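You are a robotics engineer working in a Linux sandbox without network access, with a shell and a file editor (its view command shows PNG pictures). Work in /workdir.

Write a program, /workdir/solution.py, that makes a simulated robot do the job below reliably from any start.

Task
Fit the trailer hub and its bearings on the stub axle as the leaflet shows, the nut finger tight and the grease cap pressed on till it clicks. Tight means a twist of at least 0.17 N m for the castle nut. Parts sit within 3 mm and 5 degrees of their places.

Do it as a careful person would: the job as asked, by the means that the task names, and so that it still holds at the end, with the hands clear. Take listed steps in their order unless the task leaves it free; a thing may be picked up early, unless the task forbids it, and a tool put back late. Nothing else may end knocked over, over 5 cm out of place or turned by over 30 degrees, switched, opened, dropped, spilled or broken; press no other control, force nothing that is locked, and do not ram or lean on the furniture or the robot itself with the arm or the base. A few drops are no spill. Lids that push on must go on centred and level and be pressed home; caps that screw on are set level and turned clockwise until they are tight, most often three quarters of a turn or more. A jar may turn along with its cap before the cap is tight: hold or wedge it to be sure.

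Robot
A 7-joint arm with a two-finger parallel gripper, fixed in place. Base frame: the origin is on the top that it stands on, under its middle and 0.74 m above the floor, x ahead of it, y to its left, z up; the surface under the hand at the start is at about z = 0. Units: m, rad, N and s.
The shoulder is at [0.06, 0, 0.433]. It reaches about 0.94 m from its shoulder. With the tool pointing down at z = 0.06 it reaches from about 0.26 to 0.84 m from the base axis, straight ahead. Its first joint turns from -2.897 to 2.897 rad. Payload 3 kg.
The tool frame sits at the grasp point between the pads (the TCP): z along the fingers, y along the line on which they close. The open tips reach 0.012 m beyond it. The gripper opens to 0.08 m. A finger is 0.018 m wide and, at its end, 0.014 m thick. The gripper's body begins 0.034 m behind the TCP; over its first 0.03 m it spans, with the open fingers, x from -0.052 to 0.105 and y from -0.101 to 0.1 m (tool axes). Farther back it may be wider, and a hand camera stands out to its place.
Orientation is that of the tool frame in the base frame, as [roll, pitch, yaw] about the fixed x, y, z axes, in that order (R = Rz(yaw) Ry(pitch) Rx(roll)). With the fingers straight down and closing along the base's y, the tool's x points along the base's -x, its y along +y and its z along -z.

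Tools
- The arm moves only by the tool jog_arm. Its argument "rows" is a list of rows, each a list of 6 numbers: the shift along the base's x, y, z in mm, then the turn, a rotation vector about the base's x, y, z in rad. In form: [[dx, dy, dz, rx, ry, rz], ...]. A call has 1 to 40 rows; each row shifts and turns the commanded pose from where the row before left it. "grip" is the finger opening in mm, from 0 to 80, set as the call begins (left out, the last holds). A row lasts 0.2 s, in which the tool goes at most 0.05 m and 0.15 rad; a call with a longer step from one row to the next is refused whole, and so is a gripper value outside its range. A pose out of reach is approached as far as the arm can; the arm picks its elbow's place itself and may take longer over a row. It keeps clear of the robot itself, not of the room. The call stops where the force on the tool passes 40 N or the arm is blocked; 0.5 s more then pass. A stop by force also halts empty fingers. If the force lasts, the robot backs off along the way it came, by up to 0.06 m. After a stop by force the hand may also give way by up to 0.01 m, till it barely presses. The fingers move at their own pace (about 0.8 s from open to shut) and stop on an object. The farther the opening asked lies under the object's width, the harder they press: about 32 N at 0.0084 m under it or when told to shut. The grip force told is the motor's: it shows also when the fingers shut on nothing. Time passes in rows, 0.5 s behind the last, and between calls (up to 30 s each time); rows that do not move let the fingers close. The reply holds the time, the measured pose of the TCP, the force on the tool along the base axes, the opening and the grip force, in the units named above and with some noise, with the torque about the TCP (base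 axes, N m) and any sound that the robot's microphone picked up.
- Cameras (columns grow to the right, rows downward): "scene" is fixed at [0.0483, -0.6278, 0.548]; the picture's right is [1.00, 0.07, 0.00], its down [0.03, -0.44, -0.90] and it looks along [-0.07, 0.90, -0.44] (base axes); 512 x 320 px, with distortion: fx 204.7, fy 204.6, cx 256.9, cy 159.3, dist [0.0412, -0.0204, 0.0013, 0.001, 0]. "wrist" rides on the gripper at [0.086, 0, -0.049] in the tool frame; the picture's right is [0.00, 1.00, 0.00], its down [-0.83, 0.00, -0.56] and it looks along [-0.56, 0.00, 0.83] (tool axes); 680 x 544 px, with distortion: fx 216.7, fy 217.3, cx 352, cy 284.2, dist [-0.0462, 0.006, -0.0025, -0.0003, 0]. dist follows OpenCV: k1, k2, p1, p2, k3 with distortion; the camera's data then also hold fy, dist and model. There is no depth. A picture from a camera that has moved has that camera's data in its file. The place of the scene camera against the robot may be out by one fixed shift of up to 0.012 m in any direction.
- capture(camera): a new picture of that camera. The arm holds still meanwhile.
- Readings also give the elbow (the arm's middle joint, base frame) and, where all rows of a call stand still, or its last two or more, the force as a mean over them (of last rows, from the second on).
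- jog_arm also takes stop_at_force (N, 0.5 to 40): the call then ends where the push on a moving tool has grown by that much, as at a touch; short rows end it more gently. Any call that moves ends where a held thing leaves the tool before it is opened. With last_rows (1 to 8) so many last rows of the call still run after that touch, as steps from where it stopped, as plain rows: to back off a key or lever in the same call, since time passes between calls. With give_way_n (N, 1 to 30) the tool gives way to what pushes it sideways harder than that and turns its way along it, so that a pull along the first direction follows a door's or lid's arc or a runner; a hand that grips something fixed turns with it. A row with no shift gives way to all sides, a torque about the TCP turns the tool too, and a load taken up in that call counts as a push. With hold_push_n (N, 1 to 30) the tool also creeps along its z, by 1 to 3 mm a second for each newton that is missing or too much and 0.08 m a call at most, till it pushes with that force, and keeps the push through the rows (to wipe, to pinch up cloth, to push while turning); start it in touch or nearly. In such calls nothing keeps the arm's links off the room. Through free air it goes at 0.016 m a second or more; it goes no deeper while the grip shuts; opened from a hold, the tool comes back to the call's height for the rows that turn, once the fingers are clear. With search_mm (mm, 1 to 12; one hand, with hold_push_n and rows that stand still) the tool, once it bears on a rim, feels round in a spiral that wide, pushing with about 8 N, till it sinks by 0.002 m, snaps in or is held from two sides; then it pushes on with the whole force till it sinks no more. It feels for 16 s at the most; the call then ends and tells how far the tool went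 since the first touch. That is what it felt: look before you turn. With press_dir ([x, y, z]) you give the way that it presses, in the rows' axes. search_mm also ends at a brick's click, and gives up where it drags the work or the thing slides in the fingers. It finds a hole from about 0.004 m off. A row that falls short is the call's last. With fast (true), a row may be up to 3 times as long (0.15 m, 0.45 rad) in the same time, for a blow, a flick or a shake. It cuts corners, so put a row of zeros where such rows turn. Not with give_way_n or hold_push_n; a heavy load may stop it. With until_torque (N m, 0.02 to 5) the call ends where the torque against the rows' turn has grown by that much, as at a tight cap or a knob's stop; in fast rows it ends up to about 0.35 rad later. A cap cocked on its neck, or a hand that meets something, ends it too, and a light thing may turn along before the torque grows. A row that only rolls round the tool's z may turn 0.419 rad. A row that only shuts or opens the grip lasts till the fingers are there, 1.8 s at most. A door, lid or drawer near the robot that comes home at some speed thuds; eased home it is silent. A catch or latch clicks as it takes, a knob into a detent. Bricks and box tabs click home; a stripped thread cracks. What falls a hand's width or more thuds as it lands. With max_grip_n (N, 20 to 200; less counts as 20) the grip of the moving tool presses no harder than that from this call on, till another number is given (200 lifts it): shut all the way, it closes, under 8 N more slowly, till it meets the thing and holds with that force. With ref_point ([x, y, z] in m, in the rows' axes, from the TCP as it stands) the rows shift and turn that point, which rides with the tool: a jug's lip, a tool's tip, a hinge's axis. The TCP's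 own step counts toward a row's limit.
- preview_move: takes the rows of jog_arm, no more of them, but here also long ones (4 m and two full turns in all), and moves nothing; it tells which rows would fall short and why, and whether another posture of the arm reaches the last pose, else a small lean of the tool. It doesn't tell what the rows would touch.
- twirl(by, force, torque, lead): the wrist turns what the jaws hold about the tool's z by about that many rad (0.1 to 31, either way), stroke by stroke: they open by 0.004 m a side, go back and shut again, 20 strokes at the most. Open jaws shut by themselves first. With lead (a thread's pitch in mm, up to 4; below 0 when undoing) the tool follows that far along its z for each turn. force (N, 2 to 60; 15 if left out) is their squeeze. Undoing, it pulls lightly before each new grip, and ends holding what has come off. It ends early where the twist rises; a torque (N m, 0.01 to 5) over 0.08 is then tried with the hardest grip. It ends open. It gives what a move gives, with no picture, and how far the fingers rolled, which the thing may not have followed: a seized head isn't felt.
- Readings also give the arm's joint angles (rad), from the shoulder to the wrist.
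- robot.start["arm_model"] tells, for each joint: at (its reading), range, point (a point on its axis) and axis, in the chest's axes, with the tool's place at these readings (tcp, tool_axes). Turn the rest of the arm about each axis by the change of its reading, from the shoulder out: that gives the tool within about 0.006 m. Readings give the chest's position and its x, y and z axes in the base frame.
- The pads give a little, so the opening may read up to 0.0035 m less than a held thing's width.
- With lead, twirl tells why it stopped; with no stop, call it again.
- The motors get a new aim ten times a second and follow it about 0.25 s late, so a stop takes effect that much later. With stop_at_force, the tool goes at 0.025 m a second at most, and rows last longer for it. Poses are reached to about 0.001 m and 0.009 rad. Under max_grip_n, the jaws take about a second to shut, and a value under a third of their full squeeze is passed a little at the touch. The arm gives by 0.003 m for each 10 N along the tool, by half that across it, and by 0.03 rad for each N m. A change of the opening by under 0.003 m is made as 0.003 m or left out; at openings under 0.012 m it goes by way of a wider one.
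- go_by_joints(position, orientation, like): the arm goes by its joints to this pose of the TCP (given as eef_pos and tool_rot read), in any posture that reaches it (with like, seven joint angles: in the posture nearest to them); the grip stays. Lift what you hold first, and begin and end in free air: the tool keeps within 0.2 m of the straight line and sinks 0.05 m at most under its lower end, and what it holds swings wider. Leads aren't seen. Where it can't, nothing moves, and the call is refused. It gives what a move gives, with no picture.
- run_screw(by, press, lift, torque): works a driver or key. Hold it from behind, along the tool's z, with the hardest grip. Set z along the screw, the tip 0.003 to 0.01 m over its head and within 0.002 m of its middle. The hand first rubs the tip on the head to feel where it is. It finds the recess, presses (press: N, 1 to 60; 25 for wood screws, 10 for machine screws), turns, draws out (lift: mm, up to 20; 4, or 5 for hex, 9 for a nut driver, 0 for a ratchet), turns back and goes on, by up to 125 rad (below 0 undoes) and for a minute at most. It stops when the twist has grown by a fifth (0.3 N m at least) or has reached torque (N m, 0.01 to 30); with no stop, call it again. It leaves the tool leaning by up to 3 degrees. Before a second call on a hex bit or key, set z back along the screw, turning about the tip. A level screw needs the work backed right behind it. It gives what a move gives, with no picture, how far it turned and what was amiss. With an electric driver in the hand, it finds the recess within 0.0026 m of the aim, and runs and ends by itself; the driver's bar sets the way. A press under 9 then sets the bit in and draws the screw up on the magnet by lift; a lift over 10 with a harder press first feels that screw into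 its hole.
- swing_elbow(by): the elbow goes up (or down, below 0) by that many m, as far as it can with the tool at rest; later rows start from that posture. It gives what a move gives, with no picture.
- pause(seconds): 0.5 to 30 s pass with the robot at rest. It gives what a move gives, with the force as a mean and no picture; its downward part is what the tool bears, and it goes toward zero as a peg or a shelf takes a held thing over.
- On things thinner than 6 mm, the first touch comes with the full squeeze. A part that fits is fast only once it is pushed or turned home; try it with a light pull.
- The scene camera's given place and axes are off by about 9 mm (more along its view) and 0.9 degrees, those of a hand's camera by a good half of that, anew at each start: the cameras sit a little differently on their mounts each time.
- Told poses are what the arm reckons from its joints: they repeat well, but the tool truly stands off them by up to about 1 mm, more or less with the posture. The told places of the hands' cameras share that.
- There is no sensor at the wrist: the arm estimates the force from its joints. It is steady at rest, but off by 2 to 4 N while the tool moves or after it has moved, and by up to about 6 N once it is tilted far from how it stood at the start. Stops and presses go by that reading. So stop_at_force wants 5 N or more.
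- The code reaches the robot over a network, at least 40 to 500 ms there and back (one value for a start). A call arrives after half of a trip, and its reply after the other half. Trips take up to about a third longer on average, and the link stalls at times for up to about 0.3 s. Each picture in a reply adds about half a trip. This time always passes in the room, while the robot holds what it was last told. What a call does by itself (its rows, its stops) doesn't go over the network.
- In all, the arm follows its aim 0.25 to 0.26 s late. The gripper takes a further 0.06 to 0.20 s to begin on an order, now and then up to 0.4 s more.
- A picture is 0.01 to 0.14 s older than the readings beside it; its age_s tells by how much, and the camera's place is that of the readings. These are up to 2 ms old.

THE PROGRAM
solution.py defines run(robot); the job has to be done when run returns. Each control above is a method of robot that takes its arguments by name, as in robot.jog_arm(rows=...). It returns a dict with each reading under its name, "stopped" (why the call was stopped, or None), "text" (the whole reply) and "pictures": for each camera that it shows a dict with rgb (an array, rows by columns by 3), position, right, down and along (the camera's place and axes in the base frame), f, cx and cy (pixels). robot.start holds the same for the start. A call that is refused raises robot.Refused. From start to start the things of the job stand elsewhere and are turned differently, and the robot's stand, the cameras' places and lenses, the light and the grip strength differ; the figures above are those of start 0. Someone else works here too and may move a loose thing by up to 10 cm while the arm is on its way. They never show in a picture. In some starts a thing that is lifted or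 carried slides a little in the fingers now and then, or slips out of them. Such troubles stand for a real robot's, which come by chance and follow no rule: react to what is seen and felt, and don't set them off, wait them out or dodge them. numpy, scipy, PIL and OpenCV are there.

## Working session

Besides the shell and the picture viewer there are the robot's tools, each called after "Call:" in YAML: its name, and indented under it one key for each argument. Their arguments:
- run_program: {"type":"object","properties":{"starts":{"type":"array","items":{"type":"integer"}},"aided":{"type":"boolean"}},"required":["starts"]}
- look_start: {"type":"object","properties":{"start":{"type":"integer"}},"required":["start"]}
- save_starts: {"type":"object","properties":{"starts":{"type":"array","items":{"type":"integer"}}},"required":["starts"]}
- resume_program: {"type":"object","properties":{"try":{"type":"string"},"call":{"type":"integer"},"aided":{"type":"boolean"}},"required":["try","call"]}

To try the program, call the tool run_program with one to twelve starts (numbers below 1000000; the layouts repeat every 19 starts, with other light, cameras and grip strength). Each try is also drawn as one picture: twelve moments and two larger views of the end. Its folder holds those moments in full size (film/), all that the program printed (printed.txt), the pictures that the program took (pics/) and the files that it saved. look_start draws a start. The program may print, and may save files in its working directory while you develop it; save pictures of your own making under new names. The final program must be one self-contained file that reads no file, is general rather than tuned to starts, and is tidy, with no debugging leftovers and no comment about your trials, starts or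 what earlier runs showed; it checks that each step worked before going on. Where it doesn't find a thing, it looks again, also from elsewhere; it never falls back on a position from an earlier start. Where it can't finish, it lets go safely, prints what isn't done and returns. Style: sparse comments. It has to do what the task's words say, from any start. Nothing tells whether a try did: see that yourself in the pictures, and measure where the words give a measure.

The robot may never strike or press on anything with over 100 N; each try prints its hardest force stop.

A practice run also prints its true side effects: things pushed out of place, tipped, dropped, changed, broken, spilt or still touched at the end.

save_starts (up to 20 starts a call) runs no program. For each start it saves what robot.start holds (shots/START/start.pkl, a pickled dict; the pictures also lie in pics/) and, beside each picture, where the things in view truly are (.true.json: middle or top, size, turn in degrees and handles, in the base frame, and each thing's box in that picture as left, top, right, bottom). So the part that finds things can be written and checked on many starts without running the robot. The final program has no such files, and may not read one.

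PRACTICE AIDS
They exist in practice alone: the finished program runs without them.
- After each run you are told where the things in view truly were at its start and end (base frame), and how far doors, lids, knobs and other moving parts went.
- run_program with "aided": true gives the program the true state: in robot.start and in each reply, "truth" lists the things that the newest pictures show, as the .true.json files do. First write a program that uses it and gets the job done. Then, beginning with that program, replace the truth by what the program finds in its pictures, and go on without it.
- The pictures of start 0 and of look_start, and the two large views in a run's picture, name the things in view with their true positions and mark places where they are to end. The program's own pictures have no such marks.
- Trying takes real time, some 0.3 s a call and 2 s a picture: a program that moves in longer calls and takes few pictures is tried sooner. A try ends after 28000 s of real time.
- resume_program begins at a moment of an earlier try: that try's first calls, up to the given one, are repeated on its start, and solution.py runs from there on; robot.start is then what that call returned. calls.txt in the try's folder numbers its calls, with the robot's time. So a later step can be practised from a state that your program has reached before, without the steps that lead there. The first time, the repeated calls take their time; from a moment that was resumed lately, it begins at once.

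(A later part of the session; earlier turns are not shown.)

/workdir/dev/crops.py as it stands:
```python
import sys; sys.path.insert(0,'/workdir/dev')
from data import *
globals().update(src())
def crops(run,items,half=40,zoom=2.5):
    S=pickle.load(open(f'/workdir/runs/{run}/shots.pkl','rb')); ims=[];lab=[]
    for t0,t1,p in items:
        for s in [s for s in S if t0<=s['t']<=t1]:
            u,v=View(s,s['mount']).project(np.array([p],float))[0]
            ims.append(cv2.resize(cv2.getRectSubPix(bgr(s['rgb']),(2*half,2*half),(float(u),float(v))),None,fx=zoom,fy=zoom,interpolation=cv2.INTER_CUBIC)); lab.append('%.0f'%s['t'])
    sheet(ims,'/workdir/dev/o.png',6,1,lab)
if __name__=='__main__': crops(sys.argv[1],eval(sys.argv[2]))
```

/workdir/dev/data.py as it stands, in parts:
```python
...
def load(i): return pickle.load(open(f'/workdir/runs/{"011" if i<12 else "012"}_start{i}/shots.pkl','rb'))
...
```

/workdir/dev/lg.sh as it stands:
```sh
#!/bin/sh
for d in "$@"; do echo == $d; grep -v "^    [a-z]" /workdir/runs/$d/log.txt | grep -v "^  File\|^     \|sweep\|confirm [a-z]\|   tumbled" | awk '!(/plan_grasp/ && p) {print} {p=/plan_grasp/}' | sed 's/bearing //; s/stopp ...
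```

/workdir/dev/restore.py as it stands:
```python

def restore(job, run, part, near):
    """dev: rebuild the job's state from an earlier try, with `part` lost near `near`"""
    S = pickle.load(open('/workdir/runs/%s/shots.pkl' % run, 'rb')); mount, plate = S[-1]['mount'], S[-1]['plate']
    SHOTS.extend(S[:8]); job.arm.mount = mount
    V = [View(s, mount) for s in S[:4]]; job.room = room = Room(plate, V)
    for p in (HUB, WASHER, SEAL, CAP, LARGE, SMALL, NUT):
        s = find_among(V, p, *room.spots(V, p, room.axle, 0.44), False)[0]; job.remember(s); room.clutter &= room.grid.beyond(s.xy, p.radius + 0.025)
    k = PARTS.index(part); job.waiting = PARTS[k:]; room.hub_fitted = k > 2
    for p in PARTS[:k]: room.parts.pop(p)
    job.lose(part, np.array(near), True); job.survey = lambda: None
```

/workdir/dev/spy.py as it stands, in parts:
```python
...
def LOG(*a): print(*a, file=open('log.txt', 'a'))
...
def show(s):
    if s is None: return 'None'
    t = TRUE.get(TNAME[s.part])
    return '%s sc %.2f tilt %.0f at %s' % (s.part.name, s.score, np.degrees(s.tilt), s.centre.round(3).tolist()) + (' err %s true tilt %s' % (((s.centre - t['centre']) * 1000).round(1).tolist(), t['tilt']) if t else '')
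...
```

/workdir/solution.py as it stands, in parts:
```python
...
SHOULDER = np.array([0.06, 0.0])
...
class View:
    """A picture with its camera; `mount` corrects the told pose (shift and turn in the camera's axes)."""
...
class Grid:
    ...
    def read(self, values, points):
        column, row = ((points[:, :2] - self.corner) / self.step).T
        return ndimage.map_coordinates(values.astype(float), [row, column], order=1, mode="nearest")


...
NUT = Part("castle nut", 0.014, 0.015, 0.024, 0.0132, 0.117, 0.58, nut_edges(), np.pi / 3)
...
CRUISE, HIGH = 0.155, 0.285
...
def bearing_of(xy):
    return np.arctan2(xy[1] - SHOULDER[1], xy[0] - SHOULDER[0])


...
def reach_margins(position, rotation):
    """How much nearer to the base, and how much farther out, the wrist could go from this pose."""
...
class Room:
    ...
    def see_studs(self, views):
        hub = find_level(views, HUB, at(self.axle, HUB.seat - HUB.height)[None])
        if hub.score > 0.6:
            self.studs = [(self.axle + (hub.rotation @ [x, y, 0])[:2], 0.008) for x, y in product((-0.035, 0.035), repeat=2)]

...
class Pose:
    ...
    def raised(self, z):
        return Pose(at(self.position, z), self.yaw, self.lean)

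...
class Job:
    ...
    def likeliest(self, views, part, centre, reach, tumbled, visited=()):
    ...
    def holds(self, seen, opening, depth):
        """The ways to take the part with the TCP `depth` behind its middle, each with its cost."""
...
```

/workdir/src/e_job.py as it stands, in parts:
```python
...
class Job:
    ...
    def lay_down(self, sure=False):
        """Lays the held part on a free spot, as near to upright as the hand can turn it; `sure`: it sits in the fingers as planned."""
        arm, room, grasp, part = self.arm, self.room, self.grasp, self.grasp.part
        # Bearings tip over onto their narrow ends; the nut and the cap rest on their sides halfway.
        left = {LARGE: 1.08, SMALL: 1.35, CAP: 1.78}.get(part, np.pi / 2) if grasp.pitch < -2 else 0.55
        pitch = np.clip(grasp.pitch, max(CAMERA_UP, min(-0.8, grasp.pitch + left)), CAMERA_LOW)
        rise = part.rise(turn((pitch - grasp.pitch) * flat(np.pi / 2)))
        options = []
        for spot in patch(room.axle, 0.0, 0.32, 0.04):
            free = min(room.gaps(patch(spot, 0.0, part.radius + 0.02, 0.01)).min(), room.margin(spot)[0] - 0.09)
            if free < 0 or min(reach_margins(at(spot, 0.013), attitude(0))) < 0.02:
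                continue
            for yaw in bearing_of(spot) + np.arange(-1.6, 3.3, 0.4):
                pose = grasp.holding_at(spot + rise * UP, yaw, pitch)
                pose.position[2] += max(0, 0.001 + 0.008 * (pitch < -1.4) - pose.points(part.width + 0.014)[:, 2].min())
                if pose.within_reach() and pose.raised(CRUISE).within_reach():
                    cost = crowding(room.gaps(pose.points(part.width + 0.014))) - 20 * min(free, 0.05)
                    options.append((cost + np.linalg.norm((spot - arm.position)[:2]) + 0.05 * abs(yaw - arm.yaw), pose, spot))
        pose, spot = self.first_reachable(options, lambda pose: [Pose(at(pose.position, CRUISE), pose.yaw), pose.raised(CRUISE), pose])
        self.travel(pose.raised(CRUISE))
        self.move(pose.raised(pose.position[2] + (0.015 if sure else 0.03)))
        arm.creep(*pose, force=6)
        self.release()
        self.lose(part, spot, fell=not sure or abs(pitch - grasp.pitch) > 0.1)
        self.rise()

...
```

Call:
resume_program:
  try: "031_start63"
  call: 212
  aided: true

```text
start 63: the program ran to its end; ended at 1018 s after 266 calls; force stops 0; side effects: none; picture: runs/039_start63/film.png
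truly, at the start (base frame, m): hub oil seal middle [0.121, 0.547, 0.005], turned 43.0 degrees; large taper bearing middle [0.392, 0.505, 0.008], turned 22.0 degrees; trailer hub middle [0.337, 0.185, 0.03], turned 99.0 degrees; small taper bearing middle [0.215, 0.54, 0.007], turned -124.0 degrees; thrust washer middle [0.3, 0.548, 0.018], turned -90.0 degrees; castle nut middle [0.065, 0.397, 0.008], turned -76.0 degrees; grease cap middle [0.327, 0.315, 0.018], turned -110.0 degrees
truly, at the end (base frame, m): trailer hub middle [0.234, 0.35, 0.065], turned 99.0 degrees; small taper bearing middle [0.235, 0.35, 0.091], turned -125.0 degrees; thrust washer middle [0.234, 0.35, 0.1], turned -94.0 degrees; castle nut middle [0.092, 0.277, 0.012], turned -125.0 degrees; grease cap middle [0.327, 0.315, 0.018], turned -110.0 degrees; hub leaflet middle [0.572, 0.373, 0.133], turned -88.0 degrees
Stopped: test limit. Not fitted: castle nut, grease cap.
```

```bash
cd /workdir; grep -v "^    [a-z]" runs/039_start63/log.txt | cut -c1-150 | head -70
```

```text
466 sweep [0.064 0.397 0.154] [ 2.2  0.3 -0.5  2.7  0.5  0.2  1.1]
466 likeliest merit 0.79 castle nut sc 0.84 tilt 173 at [0.19, 0.37, 0.018] err [1.3, -0.4, -0.0] true tilt 180
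494 overview [ 1.3  0.2 -0.2  2.2  0.1  0.7 -3. ]
494 likeliest merit 0.24 castle nut sc 0.32 tilt 94 at [0.269, 0.407, 0.022] err [80.4, 37.1, 3.6] true tilt 180
524 sweep [0.269 0.407 0.155] [ 2.2  0.6 -0.9  2.4  1.   0.6  0.8]
524 likeliest merit 0.09 castle nut sc 0.30 tilt 130 at [0.212, 0.364, 0.077] err [22.9, -6.2, 59.1] true tilt 180
524 plan_grasp gap 0.000 yaw 1.67 pitch -3.93 lean 0.91 open 8 depth 13
546 plan_grasp gap 0.000 yaw 1.67 pitch -3.93 lean 0.91 open 8 depth 13
599 pick castle nut width 0.0234 force 19.8 offset [ 1.1  0.9 13.4]
620 lay_down [0.074 0.39 ] lean 1.61
640 sweep [0.074 0.39  0.156] [ 1.1  0.2  0.3  2.7 -0.4  0.2 -2.7]
640 likeliest merit 1.34 castle nut sc 1.10 tilt 93 at [0.092, 0.277, 0.012] err [0.4, 0.1, 0.5] true tilt 90
640 pick FAILED castle nut
659 sweep [0.142 0.302 0.156] [ 2.   0.1 -0.5  2.9  0.6  0.1  1. ]
659 likeliest merit 0.84 castle nut sc 0.73 tilt 95 at [0.092, 0.277, 0.013] err [-0.1, -0.2, 0.6] true tilt 90
659 pick FAILED castle nut
682 sweep [0.142 0.302 0.155] [ 0.9  0.1  0.3  3.  -0.4  0.1 -2.7]
682 likeliest merit 0.70 castle nut sc 0.73 tilt 95 at [0.092, 0.277, 0.013] err [-0.3, -0.2, 0.6] true tilt 90
709 overview [ 1.3  0.2 -0.2  2.2  0.1  0.7  1.5]
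709 likeliest merit 0.33 castle nut sc 0.40 tilt 166 at [0.219, 0.365, 0.073] err [126.7, 87.6, 61.2] true tilt 90
740 sweep [0.219 0.366 0.155] [ 0.3  0.3  0.7  2.7 -0.8  0.3 -2.4]
740 likeliest merit 0.25 castle nut sc 0.31 tilt 170 at [0.204, 0.36, 0.073] err [111.7, 83.3, 60.6] true tilt 90
740 pick FAILED castle nut
768 sweep [0.141 0.303 0.155] [1.3 0.1 0.  3.  0.  0.1 1.5]
768 likeliest merit 0.50 castle nut sc 0.70 tilt 92 at [0.092, 0.277, 0.012] err [0.2, 0.1, 0.4] true tilt 90
795 overview [ 0.7  0.3  0.4  2.2 -0.1  0.7 -2.9]
795 likeliest merit 0.28 castle nut sc 0.04 tilt 180 at [0.19, 0.271, 0.008] err [97.7, -5.9, -4.5] true tilt 90
825 sweep [0.194 0.278 0.155] [ 1.8  0.1 -0.5  2.9  0.6  0.1  1.1]
825 likeliest merit 0.05 castle nut sc 0.24 tilt 160 at [0.191, 0.327, 0.02] err [99.4, 50.1, 8.2] true tilt 90
853 overview [ 1.3  0.2 -0.2  2.2  0.1  0.7 -3.2]
853 likeliest merit 0.31 castle nut sc 0.52 tilt 147 at [0.209, 0.37, 0.076] err [116.9, 92.6, 64.0] true tilt 90
884 sweep [0.209 0.369 0.155] [ 2.3  0.4 -0.9  2.6  1.   0.4  0.8]
884 likeliest merit 0.23 castle nut sc 0.27 tilt 172 at [0.182, 0.329, 0.018] err [89.9, 52.3, 6.1] true tilt 90
914 overview [ 1.5  0.2 -0.4  2.2  0.1  0.7 -2.7]
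914 likeliest merit 0.54 castle nut sc 0.24 tilt 90 at [0.049, 0.158, 0.013] err [-43.3, -119.2, 1.1] true tilt 90
945 sweep [0.178 0.293 0.154] [ 2.4  0.3 -0.9  2.9  1.1  0.2  0.8]
945 likeliest merit -0.23 castle nut sc 0.17 tilt 134 at [0.066, 0.139, 0.014] err [-25.8, -137.7, 2.0] true tilt 90
968 overview [ 1.5  0.3 -0.4  2.2  0.2  0.7 -3.1]
968 likeliest merit 0.24 castle nut sc 0.39 tilt 148 at [0.587, 0.046, 0.013] err [495.4, -231.4, 0.7] true tilt 90
1000 sweep [0.376 0.229 0.155] [ 2.   0.6 -1.1  2.6  1.2  0.6  0.6]
1000 likeliest merit 0.03 castle nut sc 0.26 tilt 92 at [0.623, 0.049, 0.012] err [530.9, -227.9, 0.3] true tilt 90
1000 pick FAILED castle nut
  unwound [ 2.   0.6 -1.1  2.6  1.2  0.6  0.6] [ 1.1  0.2  0.   2.2 -0.   0.7 -0.8]
```

```bash
cd /workdir && cat dev/t_plan.py; sed -n '/ 640\./,+30p' runs/039_start63/calls.txt | head -40 | awk '{print $2,$4}' | uniq -c | head
```

```text
import sys,time; sys.path.insert(0,'/workdir/dev')
from data import *
globals().update(src())
class A: yaw=0.5; reaches=lambda s,p: True
class J(Job):
    def __init__(s): s.last_place={}; s.let_down=[]; s.failed_holds=[]; s.arm=A(); s.tumbled={}
for r,part,t0,t1 in (('037_start98',LARGE,255,276),('037_start100',WASHER,425,444),('031_start63',NUT,440,457),('032_start81',WASHER,0,0),('037_start97',WASHER,394,409)):
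    S=pickle.load(open(f'/workdir/runs/{r}/shots.pkl','rb')); mount,plate=S[-1]['mount'],S[-1]['plate']
    k=[i for i,s in enumerate(S) if s['plate'] is not None][0]
    V=[View(s,mount) for s in S[k-4:k]]; job=J(); job.room=room=Room(plate,V)
    for p in (HUB, WASHER, SEAL, CAP, LARGE, SMALL, NUT):
        s,m=find_among(V,p,*room.spots(V,p,room.axle,0.44),False); job.remember(s); room.clutter &= room.grid.beyond(s.xy, p.radius + 0.025)
    k=PARTS.index(part); room.hub_fitted=k>2; seen=room.parts[part]
    for p in PARTS[:k]: room.parts.pop(p)
    if t1:
        ss=[s for s in S if t0<=s['t']<=t1 and s['tag']=='views_round']; V=[View(s,mount) for s in ss]; job.last_place[part]=ss[0]['p'][:2]
        if room.hub_fitted: room.see_studs(V)
        seen,m=job.likeliest(V,part,ss[0]['p'],0.125,True)
    t=time.time(); g=job.plan_grasp(seen)
    print(r,'%.2f/%.2f'%(seen.score,m),seen.centre.round(3),len(room.studs),'gap %.4f pitch %.0f lean %.0f open %.0f'%(g.gap,np.degrees(g.pitch),np.degrees(np.linalg.norm(g.pose.lean)),1000*(g.opening-part.width)),(g.offset*1000).round(1),room.way_out(seen).round(3),'%.1fs'%(time.time()-t))
      1 640.0 capture
      1 643.0 preview_move
      1 643.2 preview_move
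      1 643.3 preview_move
      1 643.4 preview_move
      1 643.6 preview_move
      1 643.7 preview_move
      1 643.8 preview_move
      1 643.9 preview_move
      1 644.1 preview_move
```

```bash
cd /workdir && grep -n " 640\.0" runs/039_start63/calls.txt; cat src/*.py dev/spy.py dev/restore.py > solution.py && cat >> solution.py <<'E'
def main(job):
    restore(job, '031_start63', NUT, (0.092, 0.277))
    S = pickle.load(open('/workdir/runs/039_start63/shots.pkl', 'rb'))
    V = [View(s, job.arm.mount) for s in S if 622 < s['t'] < 641]
    job.room.see_studs(V)
    seen = job.likeliest(V, NUT, np.array([0.092, 0.277]), 0.03, True)[0]
    LOG(show(seen), 'axis', seen.rotation[:, 2].round(2), 'arm', job.arm.position, job.arm.yaw, job.arm.reply['joint angles'])
    opts = sorted(job.holds(seen, NUT.width + 0.014, NUT.grasp - NUT.height / 2), key=lambda o: o[0])
    LOG(len(opts))
    for c, pose, g in opts[:40:4]:
        rows = job.arm.rows([tuple(pose.raised(CRUISE)), tuple(pose)], 0.12, 0.45)
        try: a = job.robot.preview_move(rows=np.array(rows).tolist())['text']
        except job.robot.Refused as e: a = 'refused ' + str(e)
        LOG('%.1f yaw %.2f pitch %.2f' % (c, pose.yaw - bearing_of(seen.xy), g.pitch), pose.lean.round(2), np.round(reach_margins(pose.position, pose.rotation), 3), len(rows), a[:330].replace('\n', ' '))
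E
```

```text
283:283 640.0 s capture
```

Call:
resume_program:
  try: "039_start63"
  call: 282
  aided: true

```text
start 63: the program ran to its end; ended at 653 s after 6 calls; force stops 0; side effects: none; picture: runs/040_start63/film.png
truly, at the start (base frame, m): hub oil seal middle [0.121, 0.547, 0.005], turned 43.0 degrees; large taper bearing middle [0.392, 0.505, 0.008], turned 22.0 degrees; trailer hub middle [0.337, 0.185, 0.03], turned 99.0 degrees; small taper bearing middle [0.215, 0.54, 0.007], turned -124.0 degrees; thrust washer middle [0.3, 0.548, 0.018], turned -90.0 degrees; castle nut middle [0.065, 0.397, 0.008], turned -76.0 degrees; grease cap middle [0.327, 0.315, 0.018], turned -110.0 degrees
truly, at the end (base frame, m): trailer hub middle [0.234, 0.35, 0.065], turned 99.0 degrees; small taper bearing middle [0.235, 0.35, 0.091], turned -125.0 degrees; thrust washer middle [0.234, 0.35, 0.1], turned -94.0 degrees; castle nut middle [0.131, 0.284, 0.008], turned -100.0 degrees; grease cap middle [0.327, 0.315, 0.018], turned -110.0 degrees
```

```bash
cd /workdir && cat runs/040_start63/log.txt | cut -c1-420
```

```text
640 likeliest merit 1.39 castle nut sc 1.10 tilt 93 at [0.092, 0.276, 0.013]
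castle nut sc 1.10 tilt 93 at [0.092, 0.276, 0.013] axis [ 0.81 -0.58 -0.05] arm [0.0736 0.3903 0.1552] 4.530592060935989 [1.112, 0.239, 0.337, 2.721, -0.382, 0.209, -2.717]
24
8.2 yaw 1.06 pitch -1.66 [ 0.04 -0.08  0.  ] [0.004 0.421] 7 would fall short: row 7 (row 7: the arm would meet the robot's body; short by 0.06 m and 0.0 rad; no clear posture reaches the last pose from here)
9.7 yaw 1.08 pitch -1.75 [-0.15 -0.05  0.  ] [0.046 0.403] 7 would fall short: row 7 (row 7: the arm would meet the robot's body; short by 0.046 m and 0.0 rad; no clear posture reaches the last pose from here; it does with the tool turned by [-0.506, -0.087, -0.017] rad about the base axes)
11.1 yaw 1.07 pitch -1.57 [-0.05  0.09  0.  ] [0.028 0.412] 7 would fall short: row 7 (row 7: the arm would meet the robot's body; short by 0.045 m and 0.0 rad; no clear posture reaches the last pose from here; it does with the tool turned by [-0.506, -0.087, 0.052] rad about the base axes)
12.2 yaw 1.10 pitch -2.09 [-0.34 -0.34  0.  ] [0.081 0.36 ] 8 would fall short: row 8 (row 8: the arm would meet the robot's body; short by 0.047 m and 0.0 rad; no clear posture reaches the last pose from here; it does with the tool turned by [-0.244, -0.07, -0.07] rad about the base axes)
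14.2 yaw 1.04 pitch -2.27 [-0.32 -0.57  0.  ] [0.069 0.339] 8 would fall short: row 8 (row 8: the arm would meet the robot's body; short by 0.067 m and 0.0 rad; no clear posture reaches the last pose from here; it does with the tool turned by [-0.157, -0.209, -0.017] rad about the base axes)
15.3 yaw 1.03 pitch -2.36 [-0.37 -0.64  0.  ] [0.078 0.321] 9 would fall short: row 9 (row 9: the arm would meet the robot's body; short by 0.067 m and 0.0 rad; no clear posture reaches the last pose from here; it does with the tool turned by [0.0, -0.244, 0.105] rad about the base axes)
```

```bash
cd /workdir && python - <<'E'
def sub(f,a,b):
    s=open(f).read(); assert s.count(a)==1,(f,a,s.count(a)); open(f,'w').write(s.replace(a,b))
sub('src/e_job.py','''                    options.append((cost + np.linalg.norm((spot - arm.position)[:2]) + 0.05 * abs(yaw - arm.yaw), pose, spot))
''','''                    cost += np.linalg.norm((spot - arm.position)[:2]) + 0.05 * abs(yaw - arm.yaw)
                    options.append((cost + 5 * max(0, 0.48 - np.linalg.norm(spot[:2] - SHOULDER)), pose, spot))
''')
E
cat src/*.py dev/spy.py > solution.py; python -c "import ast;ast.parse(open('solution.py').read())"
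```

```text
(no output)
```

Call:
run_program:
  starts: [103,104,105,106,107,108,109,110,111,112,113,114]
  aided: true

```text
start 103: the program ran to its end; ended at 2257 s after 897 calls; force stops 0; side effects: none; picture: runs/041_start103/film.png
truly, at the start (base frame, m): hub oil seal middle [0.685, 0.333, 0.005], turned -144.0 degrees; large taper bearing middle [0.461, 0.283, 0.008], turned 19.0 degrees; trailer hub middle [0.311, -0.015, 0.03], turned -153.0 degrees; small taper bearing middle [0.655, 0.128, 0.007], turned 73.0 degrees; thrust washer middle [0.67, 0.246, 0.018], turned -135.0 degrees; castle nut middle [0.431, 0.055, 0.008], turned -34.0 degrees; grease cap middle [0.36, 0.237, 0.018], turned -171.0 degrees
truly, at the end (base frame, m): trailer hub middle [0.485, 0.151, 0.065], turned -153.0 degrees; small taper bearing middle [0.485, 0.152, 0.091], turned 74.0 degrees; thrust washer middle [0.485, 0.152, 0.1], turned -135.0 degrees; castle nut middle [0.613, 0.379, 0.012], turned 115.0 degrees; grease cap middle [0.36, 0.237, 0.018], turned -171.0 degrees; hub leaflet middle [0.742, -0.039, 0.133], turned -135.0 degrees
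Stopped: the castle nut was not found. Not fitted: castle nut, grease cap.

start 104: the program ran to its end; ended at 1596 s after 631 calls; force stops 0; side effects: none; picture: runs/041_start104/film.png
truly, at the start (base frame, m): hub oil seal middle [0.116, 0.497, 0.005], turned 35.0 degrees; large taper bearing middle [0.185, 0.609, 0.008], turned 179.0 degrees; trailer hub middle [0.261, 0.152, 0.03], turned 78.0 degrees; small taper bearing middle [0.241, 0.5, 0.007], turned 103.0 degrees; thrust washer middle [0.3, 0.548, 0.018], turned -90.0 degrees; castle nut middle [0.387, 0.566, 0.008], turned -126.0 degrees; grease cap middle [0.379, 0.299, 0.018], turned -163.0 degrees
truly, at the end (base frame, m): trailer hub middle [0.235, 0.35, 0.065], turned 78.0 degrees; small taper bearing middle [0.235, 0.35, 0.091], turned 102.0 degrees; thrust washer middle [0.363, 0.58, 0.016], turned -7.0 degrees; castle nut middle [0.387, 0.565, 0.008], turned -126.0 degrees; grease cap middle [0.379, 0.299, 0.018], turned -163.0 degrees; hub leaflet middle [0.539, 0.44, 0.133], turned -89.0 degrees
Stopped: the washer was not found. Not fitted: washer, castle nut, grease cap.

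start 105: the program ran to its end; ended at 961 s after 353 calls; force stops 0; side effects: none; picture: runs/041_start105/film.png
truly, at the start (base frame, m): hub oil seal middle [0.52, 0.326, 0.005], turned -131.0 degrees; large taper bearing middle [0.632, 0.36, 0.008], turned 50.0 degrees; trailer hub middle [0.289, 0.239, 0.03], turned 31.0 degrees; small taper bearing middle [0.349, 0.394, 0.007], turned 154.0 degrees; thrust washer middle [0.635, 0.281, 0.018], turned -135.0 degrees; castle nut middle [0.411, 0.044, 0.008], turned 113.0 degrees; grease cap middle [0.462, -0.066, 0.018], turned -135.0 degrees; hub leaflet middle [0.742, 0.075, 0.133], turned -134.0 degrees
truly, at the end (base frame, m): trailer hub middle [0.449, 0.188, 0.065], turned 32.0 degrees; grease cap middle [0.449, 0.188, 0.105], turned -135.0 degrees; hub leaflet middle [0.742, 0.075, 0.133], turned -134.0 degrees
Done: the hub is fitted, the nut is tight and the cap is on.

start 106: the program ran to its end; ended at 678 s after 243 calls; force stops 1, the hardest at 40 N; side effects: none; picture: runs/041_start106/film.png
truly, at the start (base frame, m): hub oil seal middle [0.211, 0.448, 0.005], turned 135.0 degrees; large taper bearing middle [0.099, 0.497, 0.008], turned -97.0 degrees; trailer hub middle [0.33, 0.215, 0.03], turned 98.0 degrees; small taper bearing middle [0.216, 0.593, 0.007], turned 96.0 degrees; thrust washer middle [0.3, 0.548, 0.018], turned -90.0 degrees; castle nut middle [0.137, 0.637, 0.008], turned -158.0 degrees; grease cap middle [0.411, 0.401, 0.018], turned -101.0 degrees; hub leaflet middle [0.57, 0.281, 0.133], turned -89.0 degrees
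truly, at the end (base frame, m): trailer hub middle [0.236, 0.35, 0.065], turned 98.0 degrees; grease cap middle [0.236, 0.35, 0.105], turned -99.0 degrees; hub leaflet middle [0.57, 0.281, 0.133], turned -89.0 degrees
Done: the hub is fitted, the nut is tight and the cap is on.

start 107: the program ran to its end; ended at 707 s after 267 calls; force stops 0; side effects: none; picture: runs/041_start107/film.png
truly, at the start (base frame, m): hub oil seal middle [0.689, 0.19, 0.005], turned -42.0 degrees; large taper bearing middle [0.615, 0.094, 0.008], turned 54.0 degrees; trailer hub middle [0.393, 0.308, 0.03], turned -51.0 degrees; small taper bearing middle [0.575, 0.342, 0.007], turned -76.0 degrees; thrust washer middle [0.706, 0.281, 0.018], turned -135.0 degrees; castle nut middle [0.557, 0.056, 0.008], turned -145.0 degrees; grease cap middle [0.427, 0.08, 0.018], turned 109.0 degrees; hub leaflet middle [0.709, -0.052, 0.133], turned -134.0 degrees
truly, at the end (base frame, m): trailer hub middle [0.52, 0.187, 0.065], turned -51.0 degrees; grease cap middle [0.52, 0.187, 0.105], turned 109.0 degrees; hub leaflet middle [0.709, -0.052, 0.133], turned -134.0 degrees
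Done: the hub is fitted, the nut is tight and the cap is on.

start 108: the program ran to its end; ended at 722 s after 250 calls; force stops 0; side effects: none; picture: runs/041_start108/film.png
truly, at the start (base frame, m): hub oil seal middle [0.301, 0.628, 0.005], turned -65.0 degrees; large taper bearing middle [0.162, 0.678, 0.008], turned 170.0 degrees; trailer hub middle [0.17, 0.32, 0.03], turned 148.0 degrees; small taper bearing middle [0.16, 0.601, 0.007], turned 8.0 degrees; thrust washer middle [0.25, 0.698, 0.018], turned -90.0 degrees; castle nut middle [0.123, 0.778, 0.008], turned 164.0 degrees; grease cap middle [0.085, 0.557, 0.018], turned 25.0 degrees
truly, at the end (base frame, m): trailer hub middle [0.185, 0.499, 0.065], turned 148.0 degrees; grease cap middle [0.185, 0.499, 0.105], turned 26.0 degrees; hub leaflet middle [0.478, 0.547, 0.133], turned -91.0 degrees
Done: the hub is fitted, the nut is tight and the cap is on.

start 109: the program ran to its end; ended at 642 s after 239 calls; force stops 0; side effects: none; picture: runs/041_start109/film.png
truly, at the start (base frame, m): hub oil seal middle [0.102, 0.347, 0.005], turned -17.0 degrees; large taper bearing middle [0.419, 0.549, 0.008], turned 43.0 degrees; trailer hub middle [0.23, 0.154, 0.03], turned 143.0 degrees; small taper bearing middle [0.275, 0.477, 0.007], turned 30.0 degrees; thrust washer middle [0.3, 0.548, 0.018], turned -90.0 degrees; castle nut middle [0.353, 0.601, 0.008], turned -168.0 degrees; grease cap middle [0.185, 0.612, 0.018], turned 151.0 degrees
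truly, at the end (base frame, m): trailer hub middle [0.235, 0.35, 0.065], turned 143.0 degrees; grease cap middle [0.235, 0.35, 0.105], turned 151.0 degrees; hub leaflet middle [0.503, 0.232, 0.133], turned -83.0 degrees
Done: the hub is fitted, the nut is tight and the cap is on.

start 110: the program ran to its end; ended at 704 s after 242 calls; force stops 1, the hardest at 40 N; side effects: none; picture: runs/041_start110/film.png
truly, at the start (base frame, m): hub oil seal middle [0.437, -0.207, 0.005], turned 104.0 degrees; large taper bearing middle [0.524, -0.199, 0.008], turned -119.0 degrees; trailer hub middle [0.058, -0.304, 0.03], turned -165.0 degrees; small taper bearing middle [0.617, -0.276, 0.007], turned 176.0 degrees; thrust washer middle [0.498, -0.3, 0.018], turned 180.0 degrees; castle nut middle [0.452, -0.339, 0.008], turned 105.0 degrees; grease cap middle [0.36, -0.379, 0.018], turned -103.0 degrees; hub leaflet middle [0.319, -0.577, 0.133], turned 179.0 degrees
truly, at the end (base frame, m): trailer hub middle [0.301, -0.235, 0.065], turned -165.0 degrees; grease cap middle [0.301, -0.235, 0.105], turned -103.0 degrees; hub leaflet middle [0.319, -0.577, 0.133], turned 179.0 degrees
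Done: the hub is fitted, the nut is tight and the cap is on.

start 111: the program ran to its end; ended at 723 s after 279 calls; force stops 0; side effects: none; picture: runs/041_start111/film.png
truly, at the start (base frame, m): hub oil seal middle [0.687, 0.128, 0.005], turned 117.0 degrees; large taper bearing middle [0.704, 0.329, 0.008], turned -176.0 degrees; trailer hub middle [0.294, -0.007, 0.03], turned -20.0 degrees; small taper bearing middle [0.586, 0.285, 0.007], turned 33.0 degrees; thrust washer middle [0.635, 0.211, 0.018], turned -135.0 degrees; castle nut middle [0.559, 0.207, 0.008], turned -171.0 degrees; grease cap middle [0.488, -0.008, 0.018], turned 84.0 degrees
truly, at the end (base frame, m): trailer hub middle [0.449, 0.116, 0.065], turned -20.0 degrees; grease cap middle [0.449, 0.116, 0.105], turned 85.0 degrees; hub leaflet middle [0.649, -0.144, 0.133], turned -132.0 degrees
Done: the hub is fitted, the nut is tight and the cap is on.

start 112: the program ran to its end; ended at 687 s after 267 calls; force stops 0; side effects: none; picture: runs/041_start112/film.png
truly, at the start (base frame, m): hub oil seal middle [0.603, 0.345, 0.005], turned -141.0 degrees; large taper bearing middle [0.448, 0.336, 0.008], turned -10.0 degrees; trailer hub middle [0.335, 0.093, 0.03], turned -121.0 degrees; small taper bearing middle [0.565, 0.037, 0.007], turned -72.0 degrees; thrust washer middle [0.706, 0.281, 0.018], turned -135.0 degrees; castle nut middle [0.442, 0.444, 0.008], turned -113.0 degrees; grease cap middle [0.638, 0.109, 0.018], turned 11.0 degrees; hub leaflet middle [0.78, -0.032, 0.133], turned -135.0 degrees
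truly, at the end (base frame, m): trailer hub middle [0.52, 0.187, 0.065], turned -121.0 degrees; grease cap middle [0.52, 0.187, 0.105], turned 12.0 degrees; hub leaflet middle [0.78, -0.032, 0.133], turned -135.0 degrees
Done: the hub is fitted, the nut is tight and the cap is on.

start 113: the program ran to its end; ended at 814 s after 277 calls; force stops 1, the hardest at 40 N; side effects: none; picture: runs/041_start113/film.png
truly, at the start (base frame, m): hub oil seal middle [0.478, -0.056, 0.005], turned 128.0 degrees; large taper bearing middle [0.689, -0.376, 0.008], turned -50.0 degrees; trailer hub middle [0.24, -0.14, 0.03], turned 93.0 degrees; small taper bearing middle [0.646, -0.174, 0.007], turned -128.0 degrees; thrust washer middle [0.648, -0.3, 0.018], turned 180.0 degrees; castle nut middle [0.355, -0.116, 0.008], turned 148.0 degrees; grease cap middle [0.241, -0.276, 0.018], turned 1.0 degrees; hub leaflet middle [0.442, -0.549, 0.133], turned -179.0 degrees
truly, at the end (base frame, m): trailer hub middle [0.45, -0.235, 0.065], turned 92.0 degrees; grease cap middle [0.45, -0.235, 0.105], turned 2.0 degrees; hub leaflet middle [0.442, -0.549, 0.133], turned -179.0 degrees
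Done: the hub is fitted, the nut is tight and the cap is on.

start 114: the program ran to its end; ended at 775 s after 264 calls; force stops 2, the hardest at 60 N; side effects: none; picture: runs/041_start114/film.png
truly, at the start (base frame, m): hub oil seal middle [0.353, 0.057, 0.005], turned 88.0 degrees; large taper bearing middle [0.541, 0.377, 0.008], turned -127.0 degrees; trailer hub middle [0.313, -0.081, 0.03], turned 121.0 degrees; small taper bearing middle [0.585, 0.269, 0.007], turned -119.0 degrees; thrust washer middle [0.635, 0.211, 0.018], turned -135.0 degrees; castle nut middle [0.442, 0.253, 0.008], turned 60.0 degrees; grease cap middle [0.705, 0.323, 0.018], turned -92.0 degrees
truly, at the end (base frame, m): trailer hub middle [0.449, 0.117, 0.065], turned 121.0 degrees; grease cap middle [0.449, 0.117, 0.105], turned -92.0 degrees; hub leaflet middle [0.693, -0.012, 0.133], turned -131.0 degrees
Done: the hub is fitted, the nut is tight and the cap is on.
```

```bash
cd /workdir; sh dev/lg.sh 041_start103 | sed -n '/press_home washer/,$p' | grep -v "overview\|unwound" | cut -c1-125 | head -60
```

```text
468 press_home washer proud 0.1
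468 plan_grasp gap 0.005 yaw 0.81 pitch 0.17 lean 0.17 open 14 depth 7
490 pick castle nut width 0.0238 force 18.3 offset [-0.3 -0.8  6.6]
  ! 493.2 held thing left the tool [0.431 0.053 0.135] 0.0043
518 likeliest merit 0.96 castle nut sc 0.68 tilt 103 at [0.33, -0.073, 0.013] err [0.5, 0.6, 1.4] true tilt 90
518 plan_grasp gap 0.120 yaw 1.33 pitch -1.57 lean 0.23 open 14 depth 6
567 pick castle nut width 0.0271 force 17.1 offset [-0.5  0.1  5.4]
588 lay_down [0.485 0.392] lean 1.02
603 likeliest merit 1.66 castle nut sc 1.33 tilt 180 at [0.528, 0.366, 0.008]
603 plan_grasp gap 0.046 yaw 3.16 pitch -3.14 lean 0.00 open 14 depth 6
630 pick castle nut width 0.0271 force 16.7 offset [-0.5 -0.1  5. ]
649 lay_down [0.565 0.432] lean 1.57
678 likeliest merit 1.66 castle nut sc 1.36 tilt 180 at [0.598, 0.316, 0.008] err [0.8, -0.6, -0.5] true tilt 180
678 plan_grasp gap 0.030 yaw 2.63 pitch -3.14 lean 0.00 open 14 depth 6
706 pick castle nut width 0.0267 force 17.8 offset [-0.1 -0.4  5.6]
727 lay_down [0.605 0.432] lean 1.57
756 likeliest merit 1.00 castle nut sc 0.67 tilt 92 at [0.613, 0.379, 0.012] err [0.0, -0.3, 0.3] true tilt 90
756 plan_grasp gap 0.030 yaw 2.98 pitch -1.57 lean 0.04 open 14 depth 6
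768 confirm None
768 pick FAILED castle nut
782 likeliest merit 0.99 castle nut sc 0.79 tilt 92 at [0.613, 0.378, 0.012] err [-0.2, -0.6, 0.3] true tilt 90
782 plan_grasp gap 0.031 yaw 3.01 pitch -1.57 lean 0.04 open 14 depth 6
803 confirm None
803 pick FAILED castle nut
818 likeliest merit 0.90 castle nut sc 0.85 tilt 93 at [0.613, 0.378, 0.013] err [0.0, -0.6, 0.5] true tilt 90
818 plan_grasp gap 0.032 yaw 2.99 pitch -1.57 lean 0.07 open 14 depth 6
839 confirm None
839 pick FAILED castle nut
854 likeliest merit 0.76 castle nut sc 0.86 tilt 93 at [0.613, 0.378, 0.013] err [-0.2, -0.8, 0.5] true tilt 90
881 likeliest merit 0.38 castle nut sc 0.78 tilt 167 at [0.617, 0.381, 0.01] err [3.8, 2.4, -1.9] true tilt 90
916 likeliest merit 0.72 castle nut sc 0.82 tilt 95 at [0.613, 0.378, 0.013] err [-0.2, -0.6, 0.6] true tilt 90
916 plan_grasp gap 0.032 yaw 2.99 pitch -1.57 lean 0.07 open 14 depth 6
935 confirm None
935 pick FAILED castle nut
950 likeliest merit 0.60 castle nut sc 0.85 tilt 93 at [0.613, 0.378, 0.012] err [0.0, -0.6, 0.5] true tilt 90
978 likeliest merit 0.24 castle nut sc 0.38 tilt 145 at [0.531, -0.34, 0.013] err [-82.0, -718.8, 1.1] true tilt 90
1013 likeliest merit -0.34 castle nut sc 0.11 tilt 162 at [0.554, -0.385, 0.011] err [-59.2, -763.6, -1.2] true tilt 90
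1041 likeliest merit 0.16 castle nut sc 0.66 tilt 131 at [0.667, 0.249, 0.014] err [53.5, -129.8, 2.2] true tilt 90
1077 likeliest merit -0.11 castle nut sc 0.39 tilt 159 at [0.671, 0.258, 0.011] err [58.0, -121.1, -0.6] true tilt 90
1077 plan_grasp gap 0.031 yaw 2.96 pitch -1.57 lean 0.06 open 14 depth 6
1098 confirm None
1098 pick FAILED castle nut
1113 likeliest merit 0.47 castle nut sc 0.50 tilt 138 at [0.488, 0.231, 0.014] err [-125.0, -147.8, 1.5] true tilt 90
1141 likeliest merit 0.40 castle nut sc 0.81 tilt 166 at [0.616, 0.383, 0.01] err [3.3, 3.9, -1.8] true tilt 90
1178 likeliest merit 0.43 castle nut sc 0.83 tilt 96 at [0.613, 0.378, 0.013] err [0.0, -0.8, 0.8] true tilt 90
1207 likeliest merit 0.23 castle nut sc 0.10 tilt 180 at [0.536, 0.083, 0.008] err [-76.7, -296.1, -4.5] true tilt 90
1243 likeliest merit 0.16 castle nut sc 0.26 tilt 89 at [0.539, 0.121, 0.021] err [-74.2, -257.8, 9.4] true tilt 90
1272 likeliest merit 0.27 castle nut sc 0.78 tilt 119 at [0.671, 0.239, 0.014] err [57.8, -140.3, 2.3] true tilt 90
1310 likeliest merit -0.10 castle nut sc 0.41 tilt 162 at [0.671, 0.258, 0.011] err [57.8, -121.1, -1.1] true tilt 90
1336 likeliest merit 0.21 castle nut sc 0.29 tilt 154 at [0.523, -0.323, 0.012] err [-90.5, -701.8, 0.1] true tilt 90
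1372 likeliest merit -0.27 castle nut sc 0.18 tilt 155 at [0.559, -0.382, 0.012] err [-54.5, -761.3, -0.1] true tilt 90
1372 plan_grasp gap 0.033 yaw 2.99 pitch -1.57 lean 0.11 open 14 depth 6
1391 confirm None
1391 pick FAILED castle nut
1406 likeliest merit 0.33 castle nut sc 0.88 tilt 95 at [0.613, 0.379, 0.013] err [-0.5, -0.3, 0.6] true tilt 90
1434 likeliest merit 0.26 castle nut sc 0.35 tilt 140 at [0.53, -0.35, 0.013] err [-83.5, -729.1, 1.4] true tilt 90
1470 likeliest merit -0.25 castle nut sc 0.09 tilt 180 at [0.548, -0.403, 0.008] err [-64.7, -781.8, -4.5] true tilt 90
1500 likeliest merit 0.16 castle nut sc 0.21 tilt 134 at [0.439, 0.076, 0.014] err [-174.5, -303.3, 2.0] true tilt 90
1535 likeliest merit 0.03 castle nut sc 0.30 tilt 124 at [0.426, 0.131, 0.023] err [-187.2, -247.8, 11.3] true tilt 90
1564 likeliest merit 0.29 castle nut sc 0.81 tilt 118 at [0.671, 0.24, 0.014] err [57.8, -139.3, 2.2] true tilt 90
```

```bash
cd /workdir && grep -v "^    [a-z]\|overview\|unwound" runs/041_start104/log.txt | sed -n '/press_home small/,$p' | cut -c1-135 | head -44
```

```text
307 press_home small bearing proud -0.2
313 confirm washer sc 0.96 tilt 0 at [0.301, 0.547, 0.018] err [1.0, -0.5, 0.0] true tilt 0
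324 pick washer width 0.0326 force 20.7 offset [ 0.2 -0.3  7.6]
  ! 325.5 stopped in row 5: the held thing left the tool; the commanded pose is now the measured one [0.301 0.547 0.12 ] 0.016
341 sweep [0.301 0.547 0.155] [ 1.7  0.7 -0.6  2.   0.6  0.6  1.1]
341 likeliest merit 0.82 washer sc 0.55 tilt 11 at [0.297, 0.554, 0.021] err [1.0, 0.0, 2.3] true tilt 45
356 confirm washer sc 0.56 tilt 15 at [0.296, 0.554, 0.022] err [-0.3, 0.0, 3.5] true tilt 45
371 pick FAILED washer
386 sweep [0.296 0.555 0.154] [ 0.9  0.6  0.3  2.  -0.3  0.6 -2.8]
386 likeliest merit 0.75 washer sc 0.59 tilt 9 at [0.301, 0.56, 0.021] err [0.7, 1.5, 1.7] true tilt 43
412 likeliest merit 0.33 washer sc 0.58 tilt 18 at [0.301, 0.559, 0.023] err [0.7, 0.7, 4.3] true tilt 43
452 sweep [0.3   0.558 0.155] [ 0.4  0.8  0.8  1.9 -0.8  0.7 -2.5]
452 likeliest merit 0.80 washer sc 0.60 tilt 12 at [0.301, 0.559, 0.022] err [1.0, 1.2, 2.6] true tilt 43
466 confirm washer sc 0.58 tilt 12 at [0.301, 0.56, 0.022] err [1.0, 1.7, 2.5] true tilt 43
482 pick FAILED washer
496 sweep [0.301 0.56  0.156] [ 1.2  0.6 -0.   2.   0.1  0.6  1.5]
496 likeliest merit 0.69 washer sc 0.64 tilt 8 at [0.286, 0.56, 0.02] err [0.2, 0.5, 3.3] true tilt 35
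522 likeliest merit 0.15 washer sc 0.29 tilt 23 at [0.304, 0.541, 0.009] err [18.2, -18.8, -8.4] true tilt 35
561 sweep [0.304 0.541 0.155] [ 1.7  0.7 -0.5  2.   0.6  0.6  1.1]
561 likeliest merit 0.47 washer sc 0.58 tilt 41 at [0.287, 0.558, 0.013] err [1.0, -2.3, -4.4] true tilt 35
590 likeliest merit 0.21 washer sc 0.07 tilt 84 at [0.313, 0.241, 0.017] err [27.5, -319.0, 0.2] true tilt 35
631 sweep [0.313 0.241 0.155] [ 2.1  0.4 -1.   2.8  1.2  0.4  0.7]
631 likeliest merit 0.04 washer sc 0.10 tilt 14 at [0.297, 0.293, 0.022] err [11.0, -267.3, 5.2] true tilt 35
644 confirm washer sc 0.57 tilt 10 at [0.286, 0.56, 0.021] err [-0.3, -0.0, 3.8] true tilt 35
657 pick FAILED washer
675 sweep [0.286 0.559 0.155] [ 1.2  0.6 -0.1  2.   0.1  0.6 -3. ]
675 likeliest merit 0.38 washer sc 0.64 tilt 20 at [0.281, 0.572, 0.008] err [0.7, -1.3, 0.8] true tilt 16
701 likeliest merit 0.34 washer sc 0.30 tilt 0 at [0.308, 0.539, 0.002] err [28.5, -33.5, -5.0] true tilt 16
739 sweep [0.309 0.539 0.155] [ 0.7  0.6  0.4  2.  -0.4  0.6 -2.7]
739 likeliest merit 0.34 washer sc 0.30 tilt 0 at [0.308, 0.54, 0.002] err [28.0, -33.3, -5.0] true tilt 16
767 likeliest merit 0.45 washer sc 0.71 tilt 16 at [0.28, 0.573, 0.007] err [0.2, 0.2, -0.5] true tilt 16
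808 sweep [0.28  0.573 0.155] [ 0.5  0.8  0.8  1.9 -0.9  0.8 -2.5]
808 likeliest merit 0.40 washer sc 0.65 tilt 18 at [0.281, 0.572, 0.007] err [0.7, -1.3, 0.1] true tilt 16
837 likeliest merit 0.11 washer sc 0.01 tilt 90 at [0.162, 0.395, 0.017] err [-118.0, -177.5, 10.1] true tilt 16
875 sweep [0.162 0.395 0.155] [ 0.   0.6  1.1  2.6 -1.2  0.6 -2.2]
875 likeliest merit 0.07 washer sc 0.16 tilt 1 at [0.187, 0.364, 0.011] err [-92.5, -208.5, 4.2] true tilt 16
899 likeliest merit 0.03 washer sc 0.03 tilt 29 at [0.194, 0.261, 0.01] err [-85.8, -311.8, 3.1] true tilt 16
936 sweep [0.202 0.279 0.155] [-0.3  0.4  1.1  2.8 -1.2  0.3 -2.1]
936 likeliest merit -0.01 washer sc 0.09 tilt 90 at [0.202, 0.313, 0.033] err [-78.3, -260.0, 26.1] true tilt 16
962 likeliest merit 0.32 washer sc 0.14 tilt 84 at [0.404, 0.27, 0.017] err [124.5, -302.5, 10.2] true tilt 16
1004 sweep [0.345 0.298 0.156] [-0.3  0.5  0.9  2.6 -1.   0.5 -2.3]
1004 likeliest merit -0.17 washer sc 0.12 tilt 0 at [0.453, 0.243, 0.018] err [172.7, -329.8, 11.0] true tilt 16
1004 plan_grasp gap -0.002 yaw 1.07 pitch 0.00 lean 0.31 open 14 depth 10
1015 plan_grasp gap -0.001 yaw 1.25 pitch 0.00 lean 0.35 open 14 depth 11
```

```bash
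cd /workdir && python - <<'E'
import sys; sys.path.insert(0,'dev')
from crops import *
import cv2
crops('041_start104',[(328,357,(0.296,0.554,0.018)),(660,676,(0.28,0.572,0.008))],half=30,zoom=3.3); a=cv2.imread('dev/o.png')
crops('041_start103',[(745,769,(0.613,0.379,0.012)),(790,791,(0.613,0.379,0.012)),(795,804,(0.613,0.379,0.012)),(500,545,(0.33,-0.073,0.012))],half=30,zoom=3.3); b=cv2.imread('dev/o.png')
cv2.imwrite('dev/o.png',np.vstack([a,b]))
E
grep -v "^    [a-z]\|overview\|unwound\|likeliest\|sweep" runs/041_start104/log.txt | tail -22 | cut -c1-125
```

```text
205 pick hub width 0.052 force 18.0 offset [-2.3  0.9 23.9]
234 thread_on foot 0.0404
250 press_home hub proud 0.0
260 confirm small bearing sc 0.94 tilt 0 at [0.242, 0.499, 0.007] err [1.2, -0.5, 0.0] true tilt 0
271 pick small bearing width 0.0367 force 20.3 offset [-0.9 -0.4  7.5]
   creep thread_on False [ 0.1  1.1 20.4] 0.1069 [0.4, -0.9, -0.8]
286 thread_on foot 0.0924
307 press_home small bearing proud -0.2
313 confirm washer sc 0.96 tilt 0 at [0.301, 0.547, 0.018] err [1.0, -0.5, 0.0] true tilt 0
324 pick washer width 0.0326 force 20.7 offset [ 0.2 -0.3  7.6]
  ! 325.5 stopped in row 5: the held thing left the tool; the commanded pose is now the measured one [0.301 0.547 0.12 ] 0.01
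356 confirm washer sc 0.56 tilt 15 at [0.296, 0.554, 0.022] err [-0.3, 0.0, 3.5] true tilt 45
371 pick FAILED washer
466 confirm washer sc 0.58 tilt 12 at [0.301, 0.56, 0.022] err [1.0, 1.7, 2.5] true tilt 43
482 pick FAILED washer
644 confirm washer sc 0.57 tilt 10 at [0.286, 0.56, 0.021] err [-0.3, -0.0, 3.8] true tilt 35
657 pick FAILED washer
1004 plan_grasp gap -0.002 yaw 1.07 pitch 0.00 lean 0.31 open 14 depth 10
1015 plan_grasp gap -0.001 yaw 1.25 pitch 0.00 lean 0.35 open 14 depth 11
1048 confirm washer sc 0.61 tilt 20 at [0.28, 0.572, 0.008] err [0.5, -1.0, 0.8] true tilt 16
1059 pick washer width 0.0326 force 20.0 offset [-1.  -0.5 10.5]
  ! 1060.8 stopped in row 5: the held thing left the tool; the commanded pose is now the measured one [0.279 0.573 0.121] 0.0
```

View /workdir/dev/o.png

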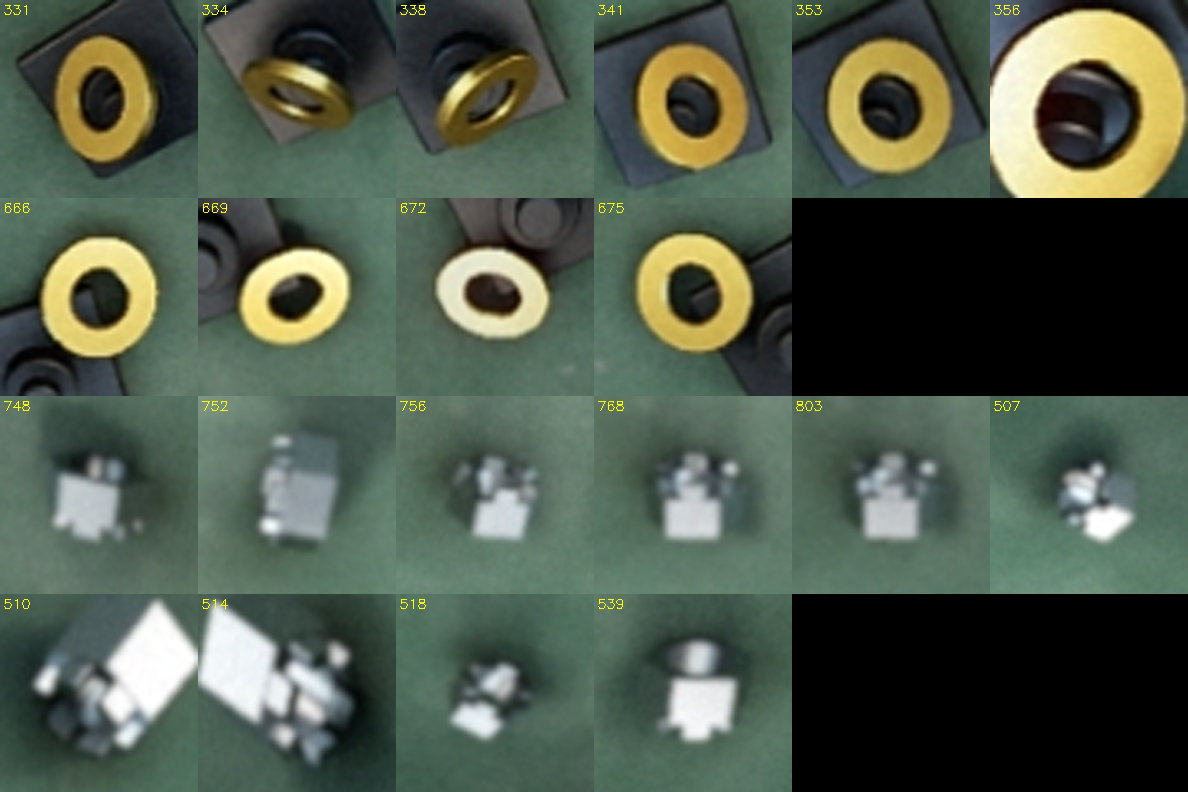

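```bash
cd /workdir && sed -n '/1060.8/,$p' runs/041_start104/log.txt | grep "likeliest\|sweep" | cut -c1-118 | head -12; python dev/crops.py 041_start104 "[(1061,1080,(0.363,0.58,0.016))]"
```

```text
1083 sweep [0.279 0.573 0.155] [ 1.   0.6  0.2  2.  -0.2  0.6  1.6]
1083 likeliest merit 0.29 washer sc 0.26 tilt 0 at [0.308, 0.54, 0.002] err [-54.9, -40.3, -14.0] true tilt 90
1110 likeliest merit 0.23 washer sc 0.02 tilt 90 at [0.194, 0.265, 0.033] err [-169.0, -314.5, 17.1] true tilt 90
1149 sweep [0.201 0.278 0.155] [ 1.4  0.1 -0.2  3.   0.2  0.1  1.3]
1149 likeliest merit 0.02 washer sc 0.12 tilt 0 at [0.206, 0.313, 0.011] err [-156.8, -266.8, -5.0] true tilt 90
1175 likeliest merit 0.25 washer sc 0.21 tilt 14 at [0.138, 0.116, 0.022] err [-224.8, -463.8, 6.1] true tilt 90
1215 sweep [0.207 0.279 0.155] [ 1.8  0.2 -0.6  2.9  0.7  0.1  1. ]
1215 likeliest merit -0.14 washer sc 0.11 tilt 13 at [0.08, 0.151, 0.022] err [-283.0, -429.0, 5.7] true tilt 90
1239 likeliest merit 0.75 washer sc 0.62 tilt 88 at [0.364, 0.58, 0.017] err [1.5, -0.0, 1.2] true tilt 90
1278 sweep [0.339 0.534 0.155] [ 1.9  0.8 -0.8  1.9  0.9  0.8  0.9]
1278 likeliest merit 0.34 washer sc 0.30 tilt 0 at [0.307, 0.54, 0.002] err [-55.5, -40.3, -14.0] true tilt 90
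1302 likeliest merit 0.08 washer sc 0.14 tilt 90 at [0.513, 0.196, 0.033] err [150.0, -383.8, 17.1] true tilt 90
```

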